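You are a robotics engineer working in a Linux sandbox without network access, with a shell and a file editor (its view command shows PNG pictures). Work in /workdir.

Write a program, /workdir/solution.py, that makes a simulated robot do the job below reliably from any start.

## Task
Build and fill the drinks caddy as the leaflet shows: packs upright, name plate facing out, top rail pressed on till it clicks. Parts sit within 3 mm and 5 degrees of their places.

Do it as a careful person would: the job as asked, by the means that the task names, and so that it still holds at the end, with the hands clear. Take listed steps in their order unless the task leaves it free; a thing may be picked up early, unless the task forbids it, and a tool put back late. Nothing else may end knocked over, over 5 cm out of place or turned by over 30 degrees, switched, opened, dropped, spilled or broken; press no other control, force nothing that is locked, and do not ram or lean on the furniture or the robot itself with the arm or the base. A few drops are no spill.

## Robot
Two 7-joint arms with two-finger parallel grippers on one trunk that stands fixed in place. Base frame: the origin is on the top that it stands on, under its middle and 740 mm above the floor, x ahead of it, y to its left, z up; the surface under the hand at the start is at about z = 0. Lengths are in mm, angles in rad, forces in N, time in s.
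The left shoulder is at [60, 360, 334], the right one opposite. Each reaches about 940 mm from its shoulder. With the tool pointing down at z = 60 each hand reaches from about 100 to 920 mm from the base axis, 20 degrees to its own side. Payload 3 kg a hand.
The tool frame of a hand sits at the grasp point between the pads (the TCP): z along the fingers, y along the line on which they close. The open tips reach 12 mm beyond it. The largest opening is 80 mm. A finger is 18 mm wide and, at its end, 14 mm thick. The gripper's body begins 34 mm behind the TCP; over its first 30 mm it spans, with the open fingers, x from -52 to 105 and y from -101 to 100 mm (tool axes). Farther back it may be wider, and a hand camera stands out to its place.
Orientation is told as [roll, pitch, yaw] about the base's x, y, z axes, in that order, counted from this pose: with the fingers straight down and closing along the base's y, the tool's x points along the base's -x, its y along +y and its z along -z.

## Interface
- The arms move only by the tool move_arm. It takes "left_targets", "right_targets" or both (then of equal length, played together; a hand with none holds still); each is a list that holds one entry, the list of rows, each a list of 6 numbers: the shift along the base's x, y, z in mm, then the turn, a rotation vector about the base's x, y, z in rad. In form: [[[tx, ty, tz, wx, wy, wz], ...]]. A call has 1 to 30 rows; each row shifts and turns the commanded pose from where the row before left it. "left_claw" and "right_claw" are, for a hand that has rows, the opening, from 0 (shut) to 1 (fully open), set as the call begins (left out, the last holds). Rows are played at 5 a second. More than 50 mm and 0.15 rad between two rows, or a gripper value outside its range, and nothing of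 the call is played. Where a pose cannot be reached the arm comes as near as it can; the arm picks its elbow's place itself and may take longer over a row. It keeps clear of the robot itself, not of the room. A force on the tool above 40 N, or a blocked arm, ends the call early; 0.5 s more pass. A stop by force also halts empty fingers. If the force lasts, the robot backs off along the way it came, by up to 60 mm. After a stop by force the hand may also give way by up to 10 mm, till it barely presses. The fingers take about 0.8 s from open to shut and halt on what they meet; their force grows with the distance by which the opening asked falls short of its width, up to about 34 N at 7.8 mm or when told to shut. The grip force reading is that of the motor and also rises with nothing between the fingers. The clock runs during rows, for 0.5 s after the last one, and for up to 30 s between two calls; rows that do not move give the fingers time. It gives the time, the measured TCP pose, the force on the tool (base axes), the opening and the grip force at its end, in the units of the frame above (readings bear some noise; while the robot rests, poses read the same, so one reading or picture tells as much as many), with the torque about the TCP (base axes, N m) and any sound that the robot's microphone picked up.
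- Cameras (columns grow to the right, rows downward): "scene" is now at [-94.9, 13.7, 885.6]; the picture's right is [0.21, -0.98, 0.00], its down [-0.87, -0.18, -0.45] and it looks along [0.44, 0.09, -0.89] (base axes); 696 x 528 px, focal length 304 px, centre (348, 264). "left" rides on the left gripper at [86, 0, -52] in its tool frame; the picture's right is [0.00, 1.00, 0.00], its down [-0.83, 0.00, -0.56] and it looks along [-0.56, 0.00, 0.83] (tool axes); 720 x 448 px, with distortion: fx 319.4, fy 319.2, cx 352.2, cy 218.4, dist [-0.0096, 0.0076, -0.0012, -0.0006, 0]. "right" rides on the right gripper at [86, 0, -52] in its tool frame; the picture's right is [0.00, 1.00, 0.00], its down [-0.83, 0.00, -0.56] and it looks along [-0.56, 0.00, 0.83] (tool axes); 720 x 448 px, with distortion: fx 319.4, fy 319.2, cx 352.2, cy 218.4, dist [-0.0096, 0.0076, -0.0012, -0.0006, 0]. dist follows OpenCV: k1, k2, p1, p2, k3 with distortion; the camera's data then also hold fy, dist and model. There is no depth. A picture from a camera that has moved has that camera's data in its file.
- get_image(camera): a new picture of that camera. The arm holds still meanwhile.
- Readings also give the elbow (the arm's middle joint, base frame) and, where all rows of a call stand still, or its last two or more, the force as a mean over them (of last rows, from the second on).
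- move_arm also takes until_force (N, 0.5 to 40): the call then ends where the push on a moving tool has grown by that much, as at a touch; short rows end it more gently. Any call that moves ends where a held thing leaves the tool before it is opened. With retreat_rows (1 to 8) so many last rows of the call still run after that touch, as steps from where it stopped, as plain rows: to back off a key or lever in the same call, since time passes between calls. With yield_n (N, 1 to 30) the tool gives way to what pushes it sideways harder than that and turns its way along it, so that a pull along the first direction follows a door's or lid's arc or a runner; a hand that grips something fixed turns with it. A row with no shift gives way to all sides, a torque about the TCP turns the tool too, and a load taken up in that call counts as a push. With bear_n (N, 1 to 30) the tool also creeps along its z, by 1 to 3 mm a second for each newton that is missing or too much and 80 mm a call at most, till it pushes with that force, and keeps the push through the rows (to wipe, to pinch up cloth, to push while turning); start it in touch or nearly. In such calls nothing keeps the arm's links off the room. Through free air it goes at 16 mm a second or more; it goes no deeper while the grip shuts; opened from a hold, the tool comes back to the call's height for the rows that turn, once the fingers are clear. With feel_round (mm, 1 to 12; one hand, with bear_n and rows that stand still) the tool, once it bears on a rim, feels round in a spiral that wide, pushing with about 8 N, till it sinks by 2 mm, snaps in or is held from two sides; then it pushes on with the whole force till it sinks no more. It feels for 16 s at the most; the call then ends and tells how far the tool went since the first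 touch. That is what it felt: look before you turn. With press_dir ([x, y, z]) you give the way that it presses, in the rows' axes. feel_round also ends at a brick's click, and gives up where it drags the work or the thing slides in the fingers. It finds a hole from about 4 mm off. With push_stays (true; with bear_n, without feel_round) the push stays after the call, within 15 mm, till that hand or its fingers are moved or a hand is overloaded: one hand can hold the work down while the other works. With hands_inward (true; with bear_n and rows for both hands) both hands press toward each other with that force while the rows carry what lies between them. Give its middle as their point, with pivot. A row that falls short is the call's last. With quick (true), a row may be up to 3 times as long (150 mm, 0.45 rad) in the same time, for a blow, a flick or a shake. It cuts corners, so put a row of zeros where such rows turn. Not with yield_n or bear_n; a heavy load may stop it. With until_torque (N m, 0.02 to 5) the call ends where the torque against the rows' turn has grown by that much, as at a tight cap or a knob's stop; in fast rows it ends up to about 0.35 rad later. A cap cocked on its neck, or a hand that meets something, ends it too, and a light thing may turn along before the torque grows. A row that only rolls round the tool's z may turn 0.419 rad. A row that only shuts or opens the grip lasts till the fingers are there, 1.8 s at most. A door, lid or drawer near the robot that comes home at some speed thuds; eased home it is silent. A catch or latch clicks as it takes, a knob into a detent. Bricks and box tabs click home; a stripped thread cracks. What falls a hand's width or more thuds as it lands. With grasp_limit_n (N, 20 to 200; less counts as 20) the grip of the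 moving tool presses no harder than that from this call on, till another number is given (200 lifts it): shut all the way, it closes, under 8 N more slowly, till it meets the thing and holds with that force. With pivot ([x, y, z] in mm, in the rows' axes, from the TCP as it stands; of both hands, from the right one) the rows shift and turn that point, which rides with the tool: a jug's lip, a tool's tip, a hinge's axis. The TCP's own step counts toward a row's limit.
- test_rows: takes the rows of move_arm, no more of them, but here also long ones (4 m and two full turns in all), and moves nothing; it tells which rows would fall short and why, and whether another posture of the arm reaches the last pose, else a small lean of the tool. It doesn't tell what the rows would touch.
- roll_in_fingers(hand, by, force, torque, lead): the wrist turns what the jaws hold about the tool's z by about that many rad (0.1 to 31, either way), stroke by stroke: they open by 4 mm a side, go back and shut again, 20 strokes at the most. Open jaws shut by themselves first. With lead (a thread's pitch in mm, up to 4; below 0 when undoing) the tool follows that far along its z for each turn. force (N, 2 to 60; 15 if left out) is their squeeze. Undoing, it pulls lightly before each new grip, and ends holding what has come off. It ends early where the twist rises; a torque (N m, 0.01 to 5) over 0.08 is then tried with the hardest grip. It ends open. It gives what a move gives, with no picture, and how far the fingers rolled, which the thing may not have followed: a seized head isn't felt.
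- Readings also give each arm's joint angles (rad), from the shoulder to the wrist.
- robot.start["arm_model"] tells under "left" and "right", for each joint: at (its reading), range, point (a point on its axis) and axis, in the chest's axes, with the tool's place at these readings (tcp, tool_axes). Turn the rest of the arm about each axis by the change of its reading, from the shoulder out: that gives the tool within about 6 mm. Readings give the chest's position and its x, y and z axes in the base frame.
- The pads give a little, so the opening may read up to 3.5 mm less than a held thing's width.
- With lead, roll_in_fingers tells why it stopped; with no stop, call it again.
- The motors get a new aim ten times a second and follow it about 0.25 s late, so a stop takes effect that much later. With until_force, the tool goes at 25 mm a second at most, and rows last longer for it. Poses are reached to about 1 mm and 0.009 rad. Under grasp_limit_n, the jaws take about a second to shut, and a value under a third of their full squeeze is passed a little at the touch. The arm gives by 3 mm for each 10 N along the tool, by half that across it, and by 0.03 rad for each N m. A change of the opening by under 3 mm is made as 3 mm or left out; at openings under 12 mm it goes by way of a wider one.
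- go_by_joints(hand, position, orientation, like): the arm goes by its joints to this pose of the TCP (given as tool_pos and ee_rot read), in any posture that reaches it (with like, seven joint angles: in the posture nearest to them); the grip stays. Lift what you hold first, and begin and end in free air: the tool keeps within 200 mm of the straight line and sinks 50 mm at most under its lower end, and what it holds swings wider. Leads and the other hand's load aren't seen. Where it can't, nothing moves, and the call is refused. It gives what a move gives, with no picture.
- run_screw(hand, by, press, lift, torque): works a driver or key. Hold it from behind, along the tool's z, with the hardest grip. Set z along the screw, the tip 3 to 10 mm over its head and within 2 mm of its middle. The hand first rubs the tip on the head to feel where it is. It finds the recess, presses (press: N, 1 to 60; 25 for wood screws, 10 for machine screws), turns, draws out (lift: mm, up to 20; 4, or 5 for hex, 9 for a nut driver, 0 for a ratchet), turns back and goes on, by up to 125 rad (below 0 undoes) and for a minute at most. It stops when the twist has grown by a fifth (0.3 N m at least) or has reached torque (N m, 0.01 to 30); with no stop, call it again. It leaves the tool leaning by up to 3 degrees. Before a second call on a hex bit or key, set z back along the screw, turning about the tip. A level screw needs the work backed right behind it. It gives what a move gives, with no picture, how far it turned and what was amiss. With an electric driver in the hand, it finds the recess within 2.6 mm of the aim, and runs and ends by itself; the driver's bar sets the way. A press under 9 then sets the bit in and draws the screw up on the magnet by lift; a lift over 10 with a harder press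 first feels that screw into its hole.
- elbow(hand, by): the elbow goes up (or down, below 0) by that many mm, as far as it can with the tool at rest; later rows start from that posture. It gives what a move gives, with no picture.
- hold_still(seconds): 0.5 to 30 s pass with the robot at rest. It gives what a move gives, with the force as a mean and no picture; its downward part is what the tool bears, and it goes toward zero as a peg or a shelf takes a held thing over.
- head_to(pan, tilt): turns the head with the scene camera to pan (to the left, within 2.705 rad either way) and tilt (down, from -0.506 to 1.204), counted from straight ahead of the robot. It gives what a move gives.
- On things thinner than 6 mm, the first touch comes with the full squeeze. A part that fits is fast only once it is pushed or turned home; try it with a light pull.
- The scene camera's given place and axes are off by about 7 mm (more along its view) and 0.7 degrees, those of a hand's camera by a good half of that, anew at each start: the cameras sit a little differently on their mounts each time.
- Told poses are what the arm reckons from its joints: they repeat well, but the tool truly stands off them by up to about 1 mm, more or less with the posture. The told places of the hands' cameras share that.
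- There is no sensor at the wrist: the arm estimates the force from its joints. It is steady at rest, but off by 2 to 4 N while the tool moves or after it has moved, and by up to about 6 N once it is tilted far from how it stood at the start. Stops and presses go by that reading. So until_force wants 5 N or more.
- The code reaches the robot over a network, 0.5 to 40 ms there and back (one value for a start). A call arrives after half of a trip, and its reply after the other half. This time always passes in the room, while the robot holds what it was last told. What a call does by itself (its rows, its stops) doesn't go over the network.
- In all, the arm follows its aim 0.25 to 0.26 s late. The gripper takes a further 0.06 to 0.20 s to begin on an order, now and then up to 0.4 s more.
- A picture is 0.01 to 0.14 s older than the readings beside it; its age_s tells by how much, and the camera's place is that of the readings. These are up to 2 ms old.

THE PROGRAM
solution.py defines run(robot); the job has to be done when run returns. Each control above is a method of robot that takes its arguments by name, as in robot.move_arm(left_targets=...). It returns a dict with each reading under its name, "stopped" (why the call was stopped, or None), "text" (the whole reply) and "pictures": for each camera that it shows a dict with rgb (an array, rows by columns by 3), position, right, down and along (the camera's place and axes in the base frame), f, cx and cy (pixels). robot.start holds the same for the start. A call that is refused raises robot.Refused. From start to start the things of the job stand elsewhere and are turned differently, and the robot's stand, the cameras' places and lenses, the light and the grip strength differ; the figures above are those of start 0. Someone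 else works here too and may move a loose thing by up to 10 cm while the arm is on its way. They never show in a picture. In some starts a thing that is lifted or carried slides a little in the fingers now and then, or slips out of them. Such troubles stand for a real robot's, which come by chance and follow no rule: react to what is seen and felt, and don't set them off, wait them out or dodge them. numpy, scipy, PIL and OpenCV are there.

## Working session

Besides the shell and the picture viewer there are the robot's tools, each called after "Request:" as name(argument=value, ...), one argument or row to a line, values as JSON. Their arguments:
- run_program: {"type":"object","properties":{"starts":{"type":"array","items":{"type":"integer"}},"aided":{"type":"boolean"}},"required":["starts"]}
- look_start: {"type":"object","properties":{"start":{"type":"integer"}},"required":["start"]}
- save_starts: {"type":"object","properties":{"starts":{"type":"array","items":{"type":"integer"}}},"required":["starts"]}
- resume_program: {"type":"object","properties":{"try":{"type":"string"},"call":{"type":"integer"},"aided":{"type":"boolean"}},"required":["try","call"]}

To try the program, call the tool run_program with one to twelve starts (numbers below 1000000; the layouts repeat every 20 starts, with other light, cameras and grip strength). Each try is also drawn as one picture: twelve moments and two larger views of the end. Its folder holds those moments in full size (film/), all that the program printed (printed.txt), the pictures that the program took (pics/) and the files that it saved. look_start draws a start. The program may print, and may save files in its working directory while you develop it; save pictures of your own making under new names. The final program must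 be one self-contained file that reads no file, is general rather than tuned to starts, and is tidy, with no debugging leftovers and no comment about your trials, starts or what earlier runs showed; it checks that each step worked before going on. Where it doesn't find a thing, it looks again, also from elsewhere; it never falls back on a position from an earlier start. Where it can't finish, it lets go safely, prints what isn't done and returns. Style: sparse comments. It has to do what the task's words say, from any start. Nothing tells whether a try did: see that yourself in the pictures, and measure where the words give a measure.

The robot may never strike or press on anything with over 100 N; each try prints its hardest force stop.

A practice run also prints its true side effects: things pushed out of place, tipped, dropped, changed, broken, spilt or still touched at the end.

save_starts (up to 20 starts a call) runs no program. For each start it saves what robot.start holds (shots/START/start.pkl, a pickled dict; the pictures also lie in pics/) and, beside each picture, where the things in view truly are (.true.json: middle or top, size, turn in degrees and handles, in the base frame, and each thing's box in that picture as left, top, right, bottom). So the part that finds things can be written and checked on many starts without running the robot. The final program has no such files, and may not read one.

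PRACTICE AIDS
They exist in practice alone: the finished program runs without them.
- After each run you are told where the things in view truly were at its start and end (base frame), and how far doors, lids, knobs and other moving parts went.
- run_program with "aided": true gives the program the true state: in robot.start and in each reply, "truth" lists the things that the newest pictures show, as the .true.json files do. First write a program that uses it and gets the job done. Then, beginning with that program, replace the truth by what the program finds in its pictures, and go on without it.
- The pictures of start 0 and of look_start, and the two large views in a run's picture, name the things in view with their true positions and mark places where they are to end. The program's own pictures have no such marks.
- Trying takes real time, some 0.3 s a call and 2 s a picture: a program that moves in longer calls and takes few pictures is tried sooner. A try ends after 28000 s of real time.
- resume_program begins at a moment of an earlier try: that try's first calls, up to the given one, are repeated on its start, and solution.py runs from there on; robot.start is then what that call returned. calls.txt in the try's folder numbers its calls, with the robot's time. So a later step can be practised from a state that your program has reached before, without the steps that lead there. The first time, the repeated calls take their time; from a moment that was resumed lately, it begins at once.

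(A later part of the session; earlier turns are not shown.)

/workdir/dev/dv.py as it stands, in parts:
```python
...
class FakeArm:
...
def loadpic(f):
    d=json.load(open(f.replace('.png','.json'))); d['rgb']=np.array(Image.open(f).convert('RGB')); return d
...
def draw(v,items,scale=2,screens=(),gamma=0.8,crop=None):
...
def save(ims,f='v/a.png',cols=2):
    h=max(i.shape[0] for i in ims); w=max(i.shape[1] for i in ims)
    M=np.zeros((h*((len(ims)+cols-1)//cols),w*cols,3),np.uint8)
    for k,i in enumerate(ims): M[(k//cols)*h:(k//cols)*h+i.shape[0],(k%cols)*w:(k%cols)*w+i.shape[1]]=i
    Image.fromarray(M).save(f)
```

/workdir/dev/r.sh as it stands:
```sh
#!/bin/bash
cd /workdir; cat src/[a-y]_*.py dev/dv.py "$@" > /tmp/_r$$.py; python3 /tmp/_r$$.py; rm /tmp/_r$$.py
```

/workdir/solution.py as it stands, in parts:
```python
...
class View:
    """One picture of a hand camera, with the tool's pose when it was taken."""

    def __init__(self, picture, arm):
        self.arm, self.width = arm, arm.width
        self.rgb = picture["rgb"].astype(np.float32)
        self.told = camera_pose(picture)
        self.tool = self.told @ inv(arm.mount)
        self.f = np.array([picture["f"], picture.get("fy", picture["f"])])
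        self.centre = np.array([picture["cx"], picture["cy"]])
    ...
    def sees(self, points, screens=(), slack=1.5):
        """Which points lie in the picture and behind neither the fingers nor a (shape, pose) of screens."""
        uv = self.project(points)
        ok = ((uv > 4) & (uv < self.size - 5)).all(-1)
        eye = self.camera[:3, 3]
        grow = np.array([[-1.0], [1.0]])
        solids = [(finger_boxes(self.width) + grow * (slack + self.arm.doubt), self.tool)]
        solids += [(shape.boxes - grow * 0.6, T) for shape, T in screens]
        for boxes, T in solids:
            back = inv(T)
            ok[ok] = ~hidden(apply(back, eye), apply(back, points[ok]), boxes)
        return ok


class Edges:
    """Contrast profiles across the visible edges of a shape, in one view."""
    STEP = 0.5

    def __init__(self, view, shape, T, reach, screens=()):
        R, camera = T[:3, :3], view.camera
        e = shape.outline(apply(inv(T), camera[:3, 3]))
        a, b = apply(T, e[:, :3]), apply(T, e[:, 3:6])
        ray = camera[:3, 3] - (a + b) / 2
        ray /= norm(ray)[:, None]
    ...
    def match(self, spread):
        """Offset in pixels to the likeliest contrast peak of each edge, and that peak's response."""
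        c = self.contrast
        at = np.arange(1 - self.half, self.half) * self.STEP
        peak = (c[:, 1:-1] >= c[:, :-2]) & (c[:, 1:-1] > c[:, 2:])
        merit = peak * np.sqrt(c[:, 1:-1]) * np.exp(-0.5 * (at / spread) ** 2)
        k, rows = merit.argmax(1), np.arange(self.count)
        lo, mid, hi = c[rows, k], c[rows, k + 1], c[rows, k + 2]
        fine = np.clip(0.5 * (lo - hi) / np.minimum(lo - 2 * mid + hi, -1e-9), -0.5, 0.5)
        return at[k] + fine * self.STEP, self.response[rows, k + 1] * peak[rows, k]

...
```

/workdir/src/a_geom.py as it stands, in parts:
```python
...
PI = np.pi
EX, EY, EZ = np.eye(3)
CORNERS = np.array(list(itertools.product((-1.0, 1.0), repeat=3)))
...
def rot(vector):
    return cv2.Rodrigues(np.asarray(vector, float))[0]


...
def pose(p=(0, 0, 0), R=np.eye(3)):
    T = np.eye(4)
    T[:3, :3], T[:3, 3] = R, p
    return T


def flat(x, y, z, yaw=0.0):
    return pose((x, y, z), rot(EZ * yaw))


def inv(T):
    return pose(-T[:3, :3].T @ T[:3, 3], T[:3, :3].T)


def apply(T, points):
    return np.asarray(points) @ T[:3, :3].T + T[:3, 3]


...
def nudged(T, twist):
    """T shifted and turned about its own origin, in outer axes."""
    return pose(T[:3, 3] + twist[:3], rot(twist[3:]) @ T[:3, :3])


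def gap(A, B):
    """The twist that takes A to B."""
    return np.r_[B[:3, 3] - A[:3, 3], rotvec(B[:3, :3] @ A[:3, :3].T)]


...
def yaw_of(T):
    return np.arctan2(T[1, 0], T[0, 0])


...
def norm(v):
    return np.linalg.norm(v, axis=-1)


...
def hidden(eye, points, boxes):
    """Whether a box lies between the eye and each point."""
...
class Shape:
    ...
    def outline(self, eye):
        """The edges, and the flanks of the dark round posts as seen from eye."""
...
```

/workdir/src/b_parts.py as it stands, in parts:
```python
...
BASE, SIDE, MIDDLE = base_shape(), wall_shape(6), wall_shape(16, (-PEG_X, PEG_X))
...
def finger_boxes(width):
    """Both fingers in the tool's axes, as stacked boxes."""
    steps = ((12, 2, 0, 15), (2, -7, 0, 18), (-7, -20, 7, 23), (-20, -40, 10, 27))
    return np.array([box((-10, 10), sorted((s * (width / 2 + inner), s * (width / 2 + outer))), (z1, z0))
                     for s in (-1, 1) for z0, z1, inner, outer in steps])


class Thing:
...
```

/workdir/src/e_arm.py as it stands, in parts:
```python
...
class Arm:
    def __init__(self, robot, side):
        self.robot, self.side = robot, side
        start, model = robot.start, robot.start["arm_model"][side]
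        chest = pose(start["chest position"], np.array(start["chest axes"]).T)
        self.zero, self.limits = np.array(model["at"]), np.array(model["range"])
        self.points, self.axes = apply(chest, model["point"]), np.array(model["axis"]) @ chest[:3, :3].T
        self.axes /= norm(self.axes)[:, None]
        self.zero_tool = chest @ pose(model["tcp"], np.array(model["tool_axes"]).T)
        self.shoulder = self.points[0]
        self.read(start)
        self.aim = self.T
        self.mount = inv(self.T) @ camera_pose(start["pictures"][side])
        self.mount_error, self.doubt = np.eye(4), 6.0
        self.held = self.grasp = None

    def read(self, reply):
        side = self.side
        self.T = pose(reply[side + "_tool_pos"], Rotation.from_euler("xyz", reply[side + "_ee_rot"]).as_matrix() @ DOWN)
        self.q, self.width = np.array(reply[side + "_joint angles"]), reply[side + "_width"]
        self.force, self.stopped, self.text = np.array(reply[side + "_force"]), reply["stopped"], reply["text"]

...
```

```bash
cd /workdir && cat > src/c_vision.py <<'E'


# ---------------------------------------------------------------- fitting shapes to pictures

PIXEL_NOISE = 0.7
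POSE_NOISE = np.array([0.4, 0.4, 0.4, 0.001, 0.001, 0.001])
MOUNT_NOISE = np.array([3, 3, 4, 0.007, 0.007, 0.007])
RESTING = np.array([8, 8, 0.7, 0.003, 0.003, 0.1])
ANYHOW = np.array([8, 8, 6, 0.1, 0.1, 0.1])
GROW = np.array([[-1.0], [1.0]])


def camera_pose(picture):
    axes = np.array([picture[k] for k in ("right", "down", "along")]).T
    return pose(picture["position"], Rotation.from_matrix(axes).as_matrix())


class View:
    """One picture of a hand camera, with the tool's pose when it was taken."""

    def __init__(self, picture, arm):
        self.arm, self.rgb = arm, picture["rgb"].astype(np.float32)
        self.told = camera_pose(picture)
        self.tool = self.told @ inv(arm.mount)
        self.f = np.array([picture["f"], picture.get("fy", picture["f"])])
        self.centre = np.array([picture["cx"], picture["cy"]])
        self.dist = np.array(picture.get("dist", np.zeros(5)), float)
        self.size = np.array(self.rgb.shape[1::-1])
        self.free = np.zeros(self.rgb.shape[:2], np.uint8)
        self.free[4:-4, 4:-4] = 1
        for low, high in finger_boxes(arm.width) + GROW * (1.5 + arm.doubt):
            corners = self.project(apply(self.tool, np.where(CORNERS > 0, high, low)))
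            cv2.fillConvexPoly(self.free, cv2.convexHull(corners.astype(np.int32)), 0)

    @property
    def camera(self):
        return self.told @ self.arm.mount_error

    def project(self, points):
        c = apply(inv(self.camera), points)
        z = np.maximum(c[..., 2], 1.0)
        x, y = c[..., 0] / z, c[..., 1] / z
        r = np.minimum(x * x + y * y, 3.0)
        k1, k2, p1, p2 = self.dist[:4]
        g = 1 + r * (k1 + r * k2)
        uv = np.stack([x * g + 2 * p1 * x * y + p2 * (r + 2 * x * x),
                       y * g + 2 * p2 * x * y + p1 * (r + 2 * y * y)], -1)
        return np.where(c[..., 2:] > 10, uv * self.f + self.centre, -1e3)

    def sample(self, uv, image=None):
        image = self.rgb if image is None else image
        grid = uv.reshape(len(uv), -1, 2).astype(np.float32)
        out = cv2.remap(image, grid, None, cv2.INTER_LINEAR, borderMode=cv2.BORDER_REPLICATE)
        return out.reshape(uv.shape[:-1] + image.shape[2:])

    def sees(self, points, screens=()):
        """Which points lie in the picture and behind neither the fingers nor a (shape, pose) of screens."""
        ok = self.sample(self.project(points), self.free) > 0
        for shape, T in screens:
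            back = inv(T)
            ok[ok] = ~hidden(apply(back, self.camera[:3, 3]), apply(back, points[ok]), shape.boxes - GROW * 0.6)
        return ok


class Edges:
    """Contrast profiles across the visible edges of a shape, in one view."""
    STEP = 0.5

    def __init__(self, view, shape, T, reach, screens=()):
        R, camera = T[:3, :3], view.camera
        e = shape.outline(apply(inv(T), camera[:3, 3]))
        a, b = apply(T, e[:, :3]), apply(T, e[:, 3:6])
        ray = camera[:3, 3] - (a + b) / 2
        ray /= norm(ray)[:, None]
        facing = np.stack([(ray * (e[:, k:k + 3] @ R.T)).sum(1) for k in (6, 9)], 1)
        along = view.project(b) - view.project(a)
        ok = (facing.max(1) > 0.05) & (norm(along) > 2.5)
        ok &= view.sees(np.vstack([a, b]), [(shape, T), *screens]).reshape(2, -1).all(0)
        self.view, self.index, self.count = view, np.flatnonzero(ok), ok.sum()
        if not self.count:
            return
        e, a, b, along, facing = e[ok], a[ok], b[ok], along[ok], facing[ok]
        self.points, self.directions = (a + b) / 2, (b - a) / norm(b - a)[:, None]
        self.weight = np.minimum(norm(along), 20) / 20
        normal = along[:, ::-1] * (1, -1) / norm(along)[:, None]
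        c = apply(inv(camera), self.points)
        slope = normal * view.f / c[:, 2:]
        self.slope = np.c_[slope, -(slope * c[:, :2]).sum(1) / c[:, 2]] @ camera[:3, :3].T

        self.half = int(reach / self.STEP) + 2
        offsets = np.arange(-self.half - 2, self.half + 3) * self.STEP
        spots = view.project(a[:, None] + (b - a)[:, None] * np.linspace(0.05, 0.95, 9)[:, None])
        colour = view.sample(spots[:, :, None] + normal[:, None, None] * offsets[:, None]).mean(1)
        change = (colour[:, 4:] + colour[:, 3:-1] - colour[:, 1:-3] - colour[:, :-4]) / 3
        change /= colour.mean(2, keepdims=True).mean(1, keepdims=True) + 12
        grey = change.mean(2)
        tint = norm(change - grey[..., None])
        inward = -np.sign((self.slope * (e[:, 9:12] @ R.T)).sum(1))
        sign = (e[:, 12] * inward * (facing[:, 0] > 0.05))[:, None]
        grey = np.where(sign == 0, grey, np.maximum(grey * sign, 0))
        self.contrast = np.hypot(grey, np.where(sign == 0, 1.0, 0.5) * tint)
        self.response = self.contrast ** 2 / (self.contrast ** 2 + 0.04 ** 2)
        self.crest = self.response * (self.contrast / (cv2.dilate(self.contrast, np.ones((1, 9))) + 1e-6)) ** 2

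    def jacobian(self, origin):
        return np.c_[self.slope, np.cross(self.points - origin, self.slope)]

    def score(self, origin, twists):
        """Summed edge evidence with the shape moved by each twist."""
        k = np.rint(twists @ self.jacobian(origin).T / self.STEP).astype(int)
        return (self.crest[np.arange(self.count), np.clip(k + self.half, 0, 2 * self.half)] * self.weight).sum(-1)

    def match(self, spread):
        """Offset in pixels to the likeliest contrast peak of each edge, and that peak's response."""
        c = self.contrast
        at = np.arange(1 - self.half, self.half) * self.STEP
        peak = (c[:, 1:-1] >= c[:, :-2]) & (c[:, 1:-1] > c[:, 2:])
        merit = peak * np.sqrt(c[:, 1:-1]) * np.exp(-0.5 * (at / spread) ** 2)
        k, rows = merit.argmax(1), np.arange(self.count)
        lo, mid, hi = c[rows, k], c[rows, k + 1], c[rows, k + 2]
        fine = np.clip(0.5 * (lo - hi) / np.minimum(lo - 2 * mid + hi, -1e-9), -0.5, 0.5)
        return at[k] + fine * self.STEP, self.response[rows, k + 1] * peak[rows, k]

    def equations(self, origin, spread, loose=True):
        """Normal equations for the shape's twist about origin; loose allows for the error of the told pose."""
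        offset, response = self.match(spread)
        w = self.weight * response * np.maximum(1 - (offset / (2 * spread)) ** 2, 0) ** 2 / PIXEL_NOISE ** 2
        J = self.jacobian(origin)
        H, g = J.T @ (J * w[:, None]), J.T @ (w * offset)
        keep = np.eye(6) - loose * H @ np.linalg.inv(H + np.diag(POSE_NOISE ** -2.0))
        return keep @ H, keep @ g


def edges_in(views, shape, T, reach, screens=()):
    return [edges for edges in (Edges(view, shape, T, reach, screens) for view in views) if edges.count > 2]


def support(views, shape, T, screens=()):
    """The share of the shape's visible edges that the pictures bear out."""
    found = edges_in(views, shape, T, 3, screens)
    total = sum((e.crest[:, e.half - 1:e.half + 2].max(1) * e.weight).sum() for e in found)
    return total / (sum(e.weight.sum() for e in found) + 1.5)


def snap(views, shape, T, spans, screens=()):
    """T moved to where the edges agree best, within spans (a twist's six limits, in the shape's axes)."""
    spans, lever = np.array(spans, float), norm(shape.hi - shape.lo) / 2
    middle = apply(T, (shape.lo + shape.hi) / 2)
    scale = max(view.f[0] / norm(view.camera[:3, 3] - middle) for view in views)
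    travel = spans * np.repeat([1, lever], 3) * scale
    counts = np.ceil(travel / max(1.0, (np.prod(2 * travel[travel > 0] + 1) / 12000) ** (1 / np.sum(travel > 0))))
    grid = np.stack(np.meshgrid(*[np.linspace(-s, s, 2 * int(n) + 1) for s, n in zip(spans, counts)]), -1).reshape(-1, 6)
    twists = grid @ np.kron(np.eye(2), T[:3, :3]).T
    found = edges_in(views, shape, T, 1.5 * norm(travel) + 2, screens)
    if not found:
        return T
    score = sum(edges.score(T[:3, 3], twists) for edges in found)
    return nudged(T, twists[np.argmax(score * (1 - 0.05 * norm(grid / (spans + 1e-9)) ** 2))])


def fit(views, shape, T, sigmas=RESTING, screens=(), spreads=(2, 1.3, 1), prior=None, axes=np.eye(3)):
    """The pose that suits the edges best; sigmas (in axes) tell how far it may lie from the prior."""
    prior = T if prior is None else prior
    turn = np.kron(np.eye(2), axes)
    stiffness = turn @ np.diag(np.asarray(sigmas) ** -2.0) @ turn.T
    for spread in spreads:
        H, g = stiffness.copy(), stiffness @ gap(T, prior)
        for edges in edges_in(views, shape, T, 2 * spread + 1, screens):
            h, pull = edges.equations(T[:3, 3], spread)
            H, g = H + h, g + pull
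        T = nudged(T, np.linalg.solve(H, g))
    return T


def calibrate(arm, views, things, spreads):
    """Finds how the hand's camera truly sits, together with the poses of resting things."""
    size = 6 + 6 * len(things)
    priors = [thing.T for thing in things]
    stiffness = np.r_[MOUNT_NOISE, np.tile(RESTING, len(things))] ** -2.0
    for spread in spreads:
        H = np.diag(stiffness)
        g = stiffness * np.concatenate([gap(arm.mount_error, np.eye(4))] + [gap(t.T, p) for t, p in zip(things, priors)])
        for k, thing in enumerate(things, 1):
            origin = thing.T[:3, 3]
            screens = [(other.shape, other.T) for other in things if other is not thing]
            for edges in edges_in(views, thing.shape, thing.T, 2 * spread + 1, screens):
                h, pull = edges.equations(origin, spread)
                camera, A = edges.view.camera, np.zeros((6, size))
                A[:, :6], A[:, 6 * k:6 * k + 6] = -np.kron(np.eye(2), camera[:3, :3]), np.eye(6)
                A[:3, 3:6] = -np.cross(camera[:3, :3].T, origin - camera[:3, 3]).T
                H, g = H + A.T @ h @ A, g + A.T @ pull
        step = np.linalg.solve(H, g).reshape(-1, 6)
        arm.mount_error = arm.mount_error @ pose(step[0, :3], rot(step[0, 3:]))
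        for thing, twist in zip(things, step[1:]):
            thing.T = nudged(thing.T, twist)
E
cat > src/d_search.py <<'E'


# ---------------------------------------------------------------- searching the pictures

class Level:
    """What the views agree to see in one level plane: edge strength by direction, on a grid."""
    DIRECTIONS = 24

    def __init__(self, views, z, region, step, blur=3):
        self.views, self.z, self.step = views, z, step
        self.xs, self.ys = (np.arange(lo, hi, step) for lo, hi in region)
        grid = np.stack(np.meshgrid(self.xs, self.ys, [z], indexing="ij"), -1)[:, :, 0]
        self.pixels = [view.project(grid).astype(np.float32) for view in views]
        self.seen = [cv2.erode(view.sample(uv, view.free), np.ones((3, 3))) for view, uv in zip(views, self.pixels)]
        self.strength = np.zeros((self.DIRECTIONS,) + grid.shape[:2], np.float32)
        angles = np.arange(self.DIRECTIONS) * 2 * PI / self.DIRECTIONS
        for view, uv, seen in zip(views, self.pixels, self.seen):
            image = cv2.GaussianBlur(np.log(view.sample(uv) + 12), (0, 0), 0.7)
            gx, gy = (cv2.Sobel(image, cv2.CV_32F, *order) / 8 for order in ((0, 1), (1, 0)))
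            xx, xy, yy = (cv2.blur((a * b).mean(2), (2, 2)) for a, b in ((gx, gx), (gx, gy), (gy, gy)))
            energy = xx + yy
            scale = seen / (0.5 * energy + 0.5 * cv2.dilate(energy, np.ones((3, 3))) + 0.03 ** 2)
            for k, angle in enumerate(angles):
                lined = ((yy - xx) * float(np.cos(angle)) - 2 * xy * float(np.sin(angle))) * scale
                self.strength[k] += cv2.dilate(np.maximum(lined, 0) ** 2, np.ones((blur, blur)))
        self.count = np.sum(self.seen, 0, dtype=np.float32) + 0.7
        self.strength /= self.count

    def mean(self, images):
        return sum(v.sample(uv, image) * seen[..., None]
                   for v, uv, seen, image in zip(self.views, self.pixels, self.seen, images)) / self.count[..., None]

    def match(self, lines, yaws):
        """For each grid point, how well an outline (rows of middle and direction) fits there at best, and its yaw."""
        lengthwise = np.abs(lines[:, 2]) > 0.5
        weights = np.where(lengthwise, 0.7 / lengthwise.sum(), 0.3 / (~lengthwise).sum()).astype(np.float32)
        pad = int(norm(lines[:, :2]).max() / self.step) + 2
        padded = np.pad(self.strength, ((0, 0), (pad, pad), (pad, pad)))
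        rows, columns = self.count.shape
        best, turned = np.zeros((2, rows, columns), np.float32)
        for yaw in yaws:
            R = rot(EZ * yaw)[:2, :2]
            offsets = np.rint(lines[:, :2] @ R.T / self.step).astype(int) + pad
            kinds = np.rint((np.arctan2(lines[:, 3], lines[:, 2]) + yaw) / PI * self.DIRECTIONS).astype(int)
            score = np.zeros_like(best)
            for (i, j), k, weight in zip(offsets, kinds % self.DIRECTIONS, weights):
                score += weight * padded[k, i:i + rows, j:j + columns]
            turned[score > best] = yaw
            best = np.maximum(best, score)
        return best, turned

    def peaks(self, score, turned, count, apart):
        size = 2 * int(apart / self.step) + 1
        i, j = np.nonzero((score >= cv2.dilate(score, np.ones((size, size)))) & (score > 0))
        order = np.argsort(-score[i, j])[:count]
        return [(score[a, b], flat(self.xs[a], self.ys[b], self.z, turned[a, b])) for a, b in zip(i[order], j[order])]


def top_outline(shape, R=np.eye(3)):
    """For a shape resting with axes R: the edges of its upper face, and the heights of that face and of its foot."""
    a, b = shape.edges[:, :3] @ R.T, shape.edges[:, 3:6] @ R.T
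    middle = (shape.lo + shape.hi) / 2 @ R.T
    level = np.abs(a[:, 2] - b[:, 2]) < 0.1
    top = a[level, 2].max()
    upper = level & (a[:, 2] > top - 0.5)
    lines = np.c_[((a + b) / 2 - middle)[upper, :2], ((b - a) / norm(b - a)[:, None])[upper, :2]]
    return lines, pose((-middle[0], -middle[1], -top), R), top - (np.array([shape.lo, shape.hi]) @ R[2]).min()


def candidates(views, shape, floor, region, count, R=np.eye(3), step=1.5, yaws=(0, PI), blur=3):
    """Poses where the shape may rest on the floor height, the likeliest first."""
    lines, below, height = top_outline(shape, R)
    reach = norm(lines[:, :2]).max()
    level = Level(views, floor + height, np.array(region) + (-reach, reach), step, blur)
    score, turned = level.match(lines[::len(lines) // 80 + 1], np.arange(*yaws, blur * step / reach))
    return [T @ below for _, T in level.peaks(score, turned, count, 4)]
E
cat > dev/ds.py <<'E'
class Data:
    def __init__(s,d):
        s.dir=d; D=json.load(open(d+'/data.json')); s.truth=D['truth']; s.arms={}
        for h in ('left','right'):
            a=FakeArm.__new__(FakeArm); a.mount=np.array(D['mount'][h]); a.mount_error=np.eye(4); a.width=80; a.doubt=6; a.side=h; s.arms[h]=a
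        s.files=[f for f in sorted(glob.glob(d+'/pics/*_[lr]*.png')) if '/000_' not in f]; s.tags=D['log']; s.load()
    def load(s):
        s.views=[View(loadpic(f),s.arms[f.split('_')[-1][:-4]]) for f in s.files]
    def of(s,side=None,tag=None): return [v for v,t in zip(s.views,s.tags) if side in (None,v.arm.side) and tag in (None,t)]
    def true(s,name): return [t for t in s.truth if name in t['name']]
    def tT(s,t,dy=0): return flat(t['centre'][0],t['centre'][1],t['foot_top_z'][0],np.radians(t['yaw'])+dy)
    def cal(s):
        f=s.dir+'/cal.pkl'
        if os.path.exists(f):
            c=pickle.load(open(f,'rb'))
        else:
            c={}
            for h,a in s.arms.items():
                b=Thing('base',BASE,s.tT(s.true('base')[0])); calibrate(a,s.of(h,'base'),[b],(8,6,4,3,2,1.5,1,1)); c[h]=a.mount_error
            pickle.dump(c,open(f,'wb'))
        for h,a in s.arms.items(): a.mount_error=c[h]; a.doubt=0
        s.load(); return s
DIRS=sorted(d[:-10] for d in glob.glob('runs/00[7-9]_*/data.json'))
def err(T,t,sym=PI):
    e=gap(t,T); y=(yaw_of(T)-yaw_of(t)+sym/2)%sym-sym/2
    return '%5.1f %5.1f %5.1f %5.1f'%(*e[:3],np.degrees(y))
E
cat > dev/t1.py <<'E'
for d in DIRS:
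    D=Data(d); t0=time.time(); tb=D.tT(D.true('base')[0])
    for h,vs in (('left',D.of('left','survey')[:2]),('right',D.of('right','survey')[:2]),('both',D.of('left','survey')[1:2]+D.of('right','survey')[:1])):
        c=candidates(vs,BASE,0,((150,420),(-30,330)),6,step=2.5)
        sc=[]
        for T in c:
            best=[]
            for v in vs:
                T2=fit([v],BASE,snap([v],BASE,T,(6,6,0,0,0,.03)),(8,8,5,.01,.01,.1),spreads=(3,2,1)); best.append(support([v],BASE,T2))
            sc.append(np.mean(best))
        print(d[-3:],h,err(c[0],tb),np.round(sc,2),'%.1fs'%(time.time()-t0))
    for h,a in D.arms.items():
        b=Thing('base',BASE,nudged(tb,np.array([4,-3,0,0,0,.02]))); calibrate(a,D.of(h,'base'),[b],(8,6,4,3,2,1.5,1,1))
        print('   ',h,gap(np.eye(4),a.mount_error)*[1,1,1,1e3,1e3,1e3],err(b.T,tb),np.round([support([v],BASE,b.T) for v in D.of(h,'base')],2))
E
dev/r.sh dev/ds.py dev/t1.py
```

```text
101 left  -0.9  -1.9   0.0  -0.5 [0.79 0.7  0.67 0.7  0.67 0.53] 0.4s
101 right  -3.4 -11.9   0.0  -0.5 [0.8  0.82 0.82 0.49 0.74 0.69] 0.7s
101 both  -0.9  -1.9   0.0  -0.5 [0.78 0.69 0.69 0.69 0.66 0.67] 1.1s
    left [ -1.393   1.096  -4.396   0.986   6.188 -14.064]   2.4  -3.8   0.2   1.0 [0.47 0.28 0.2  0.22 0.67 0.22]
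    right [ 2.149  3.675 -3.464  7.34   4.373 -1.182]   1.0  -1.0  -0.3  -0.3 [0.3  0.19 0.15 0.75 0.28 0.57]
102 left   7.1  -6.9   0.0  -1.4 [0.78 0.78 0.28 0.36 0.39 0.39] 0.3s
102 right   9.6  -1.9   0.0   1.4 [0.76 0.42 0.71 0.28 0.22 0.57] 0.7s
102 both   7.1  -4.4   0.0   1.4 [0.78 0.41 0.71 0.25 0.25 0.24] 1.1s
    left [ 2.956  1.123  4.036 10.829  7.266  8.797]   0.3  -0.7  -0.5  -0.1 [0.73 0.72 0.7  0.61 0.56 0.25]
    right [ 1.447 -1.996 -0.278  1.087  0.908  3.598]   0.7  -0.1  -0.0   0.7 [0.23 0.43 0.71 0.87 0.06 0.45]
103 left   0.1  -1.9   0.0   0.5 [0.8  0.75 0.71 0.74 0.76 0.66] 0.4s
103 right   5.1  -6.9   0.0   0.5 [0.76 0.67 0.46 0.7  0.6  0.69] 0.7s
103 both   0.1  -1.9   0.0   0.5 [0.75 0.68 0.68 0.66 0.65 0.62] 1.0s
    left [-0.553  1.368 -1.    -6.769  0.107  5.444]  -0.4  -0.2  -0.2  -0.3 [0.78 0.8  0.79 0.84 0.82 0.81]
    right [ 1.899  1.021  0.38   6.24  -0.374  1.07 ]   0.2  -1.2  -0.1  -0.2 [0.75 0.77 0.77 0.74 0.82 0.79]
104 left  -0.9   0.6   0.0   0.1 [0.85 0.77 0.44 0.69 0.74 0.27] 0.4s
104 right  -3.4   0.6   0.0   0.1 [0.84 0.81 0.25 0.7  0.34 0.24] 0.7s
104 both  -0.9  -1.9   0.0   0.1 [0.82 0.66 0.65 0.24 0.63 0.43] 1.1s
    left [-0.856  0.971 -2.443  2.235  4.806 -2.181]   0.6   0.2   0.1  -0.5 [0.82 0.81 0.76 0.84 0.84 0.81]
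    right [ 4.242 -0.592  6.46  -4.895 -3.503  5.139]   1.3  -4.2  -0.1  -0.4 [0.73 0.51 0.8  0.57 0.74 0.8 ]
105 left   6.1   1.6   0.0  -0.4 [0.82 0.75 0.41 0.4  0.4  0.45] 0.3s
105 right   3.6   4.1   0.0  -0.4 [0.78 0.36 0.44 0.62 0.59 0.64] 0.7s
105 both  11.1   4.1   0.0  -0.4 [0.68 0.75 0.4  0.32 0.34 0.31] 1.1s
    left [-0.139 -3.957 -1.914  5.913 -3.846 -0.642]  -0.2   0.3  -0.2  -0.5 [0.79 0.7  0.71 0.86 0.79 0.83]
    right [-4.584 -3.018  3.653  5.098  4.489 -1.172]   0.1  -1.5  -0.3  -0.3 [0.73 0.7  0.57 0.86 0.86 0.83]
113 left   0.1   1.1   0.0  -0.3 [0.83 0.59 0.61 0.36 0.39 0.33] 0.4s
113 right   2.6  11.1   0.0  -0.3 [0.81 0.72 0.43 0.44 0.6  0.62] 0.7s
113 both   0.1   6.1   0.0  -0.3 [0.75 0.69 0.36 0.37 0.26 0.25] 1.1s
    left [-0.705  1.701 -0.131  0.677  4.767  5.193]   0.1   0.9  -0.1  -0.1 [0.75 0.76 0.73 0.84 0.85 0.8 ]
    right [-4.484 -2.509  0.445  2.959 19.502 18.041]   4.5  -1.2   0.5   0.4 [0.31 0.25 0.29 0.34 0.17 0.29]
```

```bash
cd /workdir && python3 - <<'E'
s=open('src/c_vision.py').read()
a=s.index('    def score(self, origin, twists):'); b=s.index('    def match(self, spread):')
s=s[:a]+'''    def score(self, origin, twists, slack):
        """Summed edge evidence, within slack pixels, with the shape moved by each twist."""
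        crest = cv2.GaussianBlur(cv2.dilate(self.crest, np.ones((1, 2 * int(slack) + 1))), (0, 1), slack + 0.3)
        k = np.rint(twists @ self.jacobian(origin).T / self.STEP).astype(int)
        return crest[np.arange(self.count), np.clip(k + self.half, 0, 2 * self.half)] @ self.weight

'''+s[b:]
a=s.index('def snap('); b=s.index('def fit(')
s=s[:a]+'''def snap(views, shape, T, spans, screens=()):
    """T moved to where the edges agree best, within spans (a twist's six limits, in the shape's axes)."""
    spans, turn = np.array(spans, float), np.kron(np.eye(2), T[:3, :3])
    found = edges_in(views, shape, T, 0, screens)
    if not found:
        return T
    pace = np.abs(np.vstack([edges.jacobian(T[:3, 3]) for edges in found]) @ turn)
    found = edges_in(views, shape, T, np.percentile(pace @ spans, 90) + 2, screens)
    pace = np.percentile(pace, 75, axis=0)
    slack = 0.8
    while np.prod(2 * np.ceil(spans * pace / slack) + 1) > 4000:
        slack *= 1.15
    counts = np.ceil(spans * pace / slack)
    cell, best = spans / np.maximum(counts, 1), np.zeros((1, 6))
    while True:
        grid = np.stack(np.meshgrid(*[np.arange(-n, n + 1) for n in counts]), -1).reshape(-1, 6)
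        twists = np.unique((best[:, None] + grid * cell).reshape(-1, 6).round(6), axis=0)
        score = sum(edges.score(T[:3, 3], twists @ turn.T, slack) for edges in found)
        score *= 1 - 0.04 * norm(twists / (spans + 1e-9)) ** 2
        best = twists[np.argsort(-score)[:max(8, 2000 // 3 ** np.count_nonzero(spans))]]
        if slack < 1:
            return nudged(T, turn @ best[0])
        slack, cell, counts = slack / 2, cell / 2, spans > 0
        counts = counts.astype(int)


'''+s[b:]
a=s.index('def calibrate(')
s=s[:a]+'''def calibrate(arm, views, thing):
    """Finds how the hand's camera truly sits, together with the pose of a resting thing."""
    shape, prior = thing.shape, thing.T
    stiffness = np.r_[MOUNT_NOISE, RESTING] ** -2.0
    for spans in ((13, 13, 10, 0, 0, 0.04), (5, 5, 4, 0, 0, 0.015), None, None, None):
        H, g = np.diag(stiffness), stiffness * np.r_[gap(arm.mount_error, np.eye(4)), gap(thing.T, prior)]
        for view in views:
            T = thing.T
            if spans:
                T = fit([view], shape, snap([view], shape, T, spans), (5, 5, 5, 0.01, 0.01, 0.02))
            if support([view], shape, T) < 0.45:
                continue
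            h, pull = Edges(view, shape, T, 3).equations(T[:3, 3], 1)
            R, arm_of_turn = view.camera[:3, :3], T[:3, 3] - view.camera[:3, 3]
            A = np.c_[-np.kron(np.eye(2), R), np.eye(6)]
            A[:3, 3:6] = -np.cross(R.T, arm_of_turn).T
            H, g = H + A.T @ h @ A, g + A.T @ (pull + h @ gap(thing.T, T))
        step = np.linalg.solve(H, g)
        arm.mount_error = arm.mount_error @ pose(step[:3], rot(step[3:6]))
        thing.T = nudged(thing.T, step[6:])
    return np.sqrt(np.diag(np.linalg.inv(H)))[:6]
'''
s=s.replace('''        slack, cell, counts = slack / 2, cell / 2, spans > 0
        counts = counts.astype(int)
''','''        slack, cell, counts = slack / 2, cell / 2, np.minimum(counts, 1)
''')
open('src/c_vision.py','w').write(s)
E
sed -i 's/calibrate(a,s.of(h,.base.),\[b\],(8,6,4,3,2,1.5,1,1))/calibrate(a,s.of(h,"base"),b)/' dev/ds.py
cat > dev/t1.py <<'E'
for d in DIRS:
    D=Data(d); t0=time.time(); tb=D.tT(D.true('base')[0])
    for h,a in D.arms.items():
      for off in ([4,-3,0,0,0,.02],[-5,6,0,0,0,-.02]):
        a.mount_error=np.eye(4)
        b=Thing('base',BASE,nudged(tb,np.array(off))); sd=calibrate(a,D.of(h,'base'),b)
        print(d[-3:],h[0],np.round(gap(np.eye(4),a.mount_error)*[1,1,1,1e3,1e3,1e3],1),err(b.T,tb),np.round([support([v],BASE,b.T) for v in D.of(h,'base')],2),np.round(sd*[1,1,1,1e3,1e3,1e3],1),'%.1f'%(time.time()-t0))
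E
dev/r.sh dev/ds.py dev/t1.py
```

```text
101 l [ 3.2  3.5 -4.1 -2.4  0.8  1.1]   0.4  -1.1   0.0  -0.6 [0.09 0.77 0.83 0.26 0.68 0.53] [0.8 0.6 0.6 1.9 2.7 4.9] 0.5
101 l [ 4.9  3.9 -4.   0.8 -0.   0.3]   0.7   0.9  -0.3  -0.6 [0.76 0.77 0.84 0.81 0.83 0.79] [0.6 0.5 0.5 1.5 2.  4.2] 1.1
101 r [ 2.9  4.3 -0.4 -1.8  6.8  5.7]  -0.7   0.8  -0.0  -0.7 [0.8  0.82 0.78 0.78 0.85 0.82] [0.4 0.4 0.5 1.3 1.7 4.3] 1.6
101 r [ 4.3  3.6 -1.6  2.5  2.5 -5.9]  -0.1   4.7  -0.4  -0.0 [0.07 0.65 0.1  0.63 0.54 0.63] [0.6 0.6 0.5 1.8 2.3 5.1] 2.1
102 l [ 6.2 -0.3  3.5  7.3 -2.1 -3.8]   0.1   0.1  -0.2   0.7 [0.72 0.72 0.72 0.86 0.87 0.84] [0.4 0.4 0.5 1.3 1.6 3.8] 0.5
102 l [ 5.5 -0.2  3.3  7.4  0.2 -5.6]   0.0   0.1  -0.1   0.8 [0.71 0.74 0.72 0.86 0.84 0.84] [0.5 0.4 0.5 1.4 1.7 3.8] 1.0
102 r [ 1.9 -0.7  0.6  4.2  0.1  0.9]   0.7   0.5  -0.1   0.9 [0.04 0.63 0.7  0.87 0.06 0.82] [0.7 0.5 0.5 1.7 2.2 3.6] 1.5
102 r [ 3.5 -0.7  0.6  5.   1.8  1.4]  -1.5   0.7  -0.1   0.8 [0.79 0.74 0.7  0.87 0.78 0.85] [0.5 0.4 0.4 1.3 1.8 3.3] 2.0
103 l [-0.8  1.3 -1.2 -7.   1.4  4.6]  -0.4  -0.3  -0.1  -0.2 [0.77 0.79 0.8  0.84 0.82 0.81] [0.5 0.5 0.5 1.5 2.  4.1] 0.5
103 l [-0.6  1.5 -1.3 -6.3  0.9  3.6]  -0.4   0.1  -0.0  -0.2 [0.78 0.8  0.76 0.82 0.82 0.8 ] [0.5 0.5 0.5 1.5 2.  4.1] 1.0
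103 r [ 2.3  1.8 -0.6  6.7 -2.   4. ]   0.3  -3.8   0.7  -0.4 [0.73 0.69 0.68 0.68 0.78 0.73] [0.5 0.5 0.6 1.6 1.9 4.9] 1.5
103 r [ 2.4  2.5  0.5  9.  -1.6  1.6]   0.2  -0.3  -0.1  -0.2 [0.74 0.63 0.76 0.78 0.8  0.76] [0.5 0.5 0.5 1.4 1.8 4.7] 2.0
104 l [-0.2  1.1 -2.6  2.9  6.1 -0.6]   1.6  -0.6  -0.0  -0.5 [0.69 0.71 0.61 0.82 0.83 0.35] [0.6 0.6 0.6 1.9 2.2 5. ] 0.5
104 l [-0.8  1.  -2.4  2.3  4.8 -2.1]   0.6   0.2   0.0  -0.5 [0.82 0.81 0.76 0.84 0.84 0.81] [0.5 0.4 0.5 1.3 2.  4.6] 1.0
104 r [ 3.5 -0.8  7.  -7.1  3.3  0.2]  -0.7  -1.5   0.2  -0.0 [0.79 0.73 0.81 0.64 0.71 0.76] [0.5 0.5 0.5 1.4 1.9 3.2] 1.5
104 r [ 2.3 -0.9  7.6 -7.5  6.6 -1.7]  -2.2   0.3   0.2   0.1 [0.84 0.81 0.88 0.72 0.79 0.86] [0.5 0.4 0.4 1.2 1.7 2.9] 2.0
105 l [-0.2 -4.1 -1.9  5.5 -3.7 -0.5]  -0.2   0.4  -0.2  -0.5 [0.78 0.7  0.71 0.87 0.79 0.85] [0.5 0.4 0.5 1.2 1.8 4.1] 0.5
105 l [ 0.  -4.2 -1.9  5.1 -4.3 -0.6]  -0.2   0.4  -0.2  -0.5 [0.78 0.7  0.71 0.87 0.78 0.86] [0.5 0.4 0.5 1.2 1.8 4.1] 1.2
105 r [-4.  -3.3  4.   4.2  2.   4.3]  -0.0  -1.4  -0.3  -0.6 [0.75 0.69 0.68 0.87 0.85 0.83] [0.5 0.4 0.4 1.4 1.6 3.3] 1.9
105 r [-3.8 -3.3  3.9  4.1  1.4  4.7]  -0.0  -1.5  -0.2  -0.7 [0.75 0.68 0.66 0.87 0.85 0.83] [0.5 0.4 0.4 1.4 1.7 3.3] 2.4
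113 l [-0.7  1.8  0.2  0.8  4.7  7.8]   0.3   0.8  -0.3  -0.2 [0.71 0.76 0.72 0.84 0.83 0.79] [0.5 0.4 0.5 1.3 1.7 4. ] 0.5
113 l [-0.8  1.8 -0.2  0.8  5.   4.7]   0.1   1.0  -0.1  -0.1 [0.75 0.76 0.73 0.84 0.85 0.8 ] [0.5 0.4 0.5 1.3 1.7 4. ] 1.0
113 r [-2.5 -8.5  7.7  2.5  1.2  0.6]   2.5  -0.7   0.0   0.3 [0.83 0.68 0.71 0.65 0.57 0.76] [0.5 0.4 0.5 1.4 1.9 3.6] 1.5
113 r [-2.9 -8.3  7.9  4.5  2.4  3.1]  -0.5  -1.0   0.1   0.2 [0.9  0.78 0.81 0.72 0.71 0.82] [0.5 0.4 0.4 1.2 1.7 3.1] 2.0
```

```bash
cd /workdir && cat > dev/t2.py <<'E'
D=Data('runs/007_start103'); tb=D.tT(D.true('base')[0]); a=D.arms['right']
b=Thing('base',BASE,nudged(tb,np.array([4,-3,0,0,0,.02]))); calibrate(a,D.of('right','base'),b)
save([draw(v,[(BASE,b.T)],1.4) for v in D.of('right','base')])
E
dev/r.sh dev/ds.py dev/t2.py
```

```text
(no output)
```

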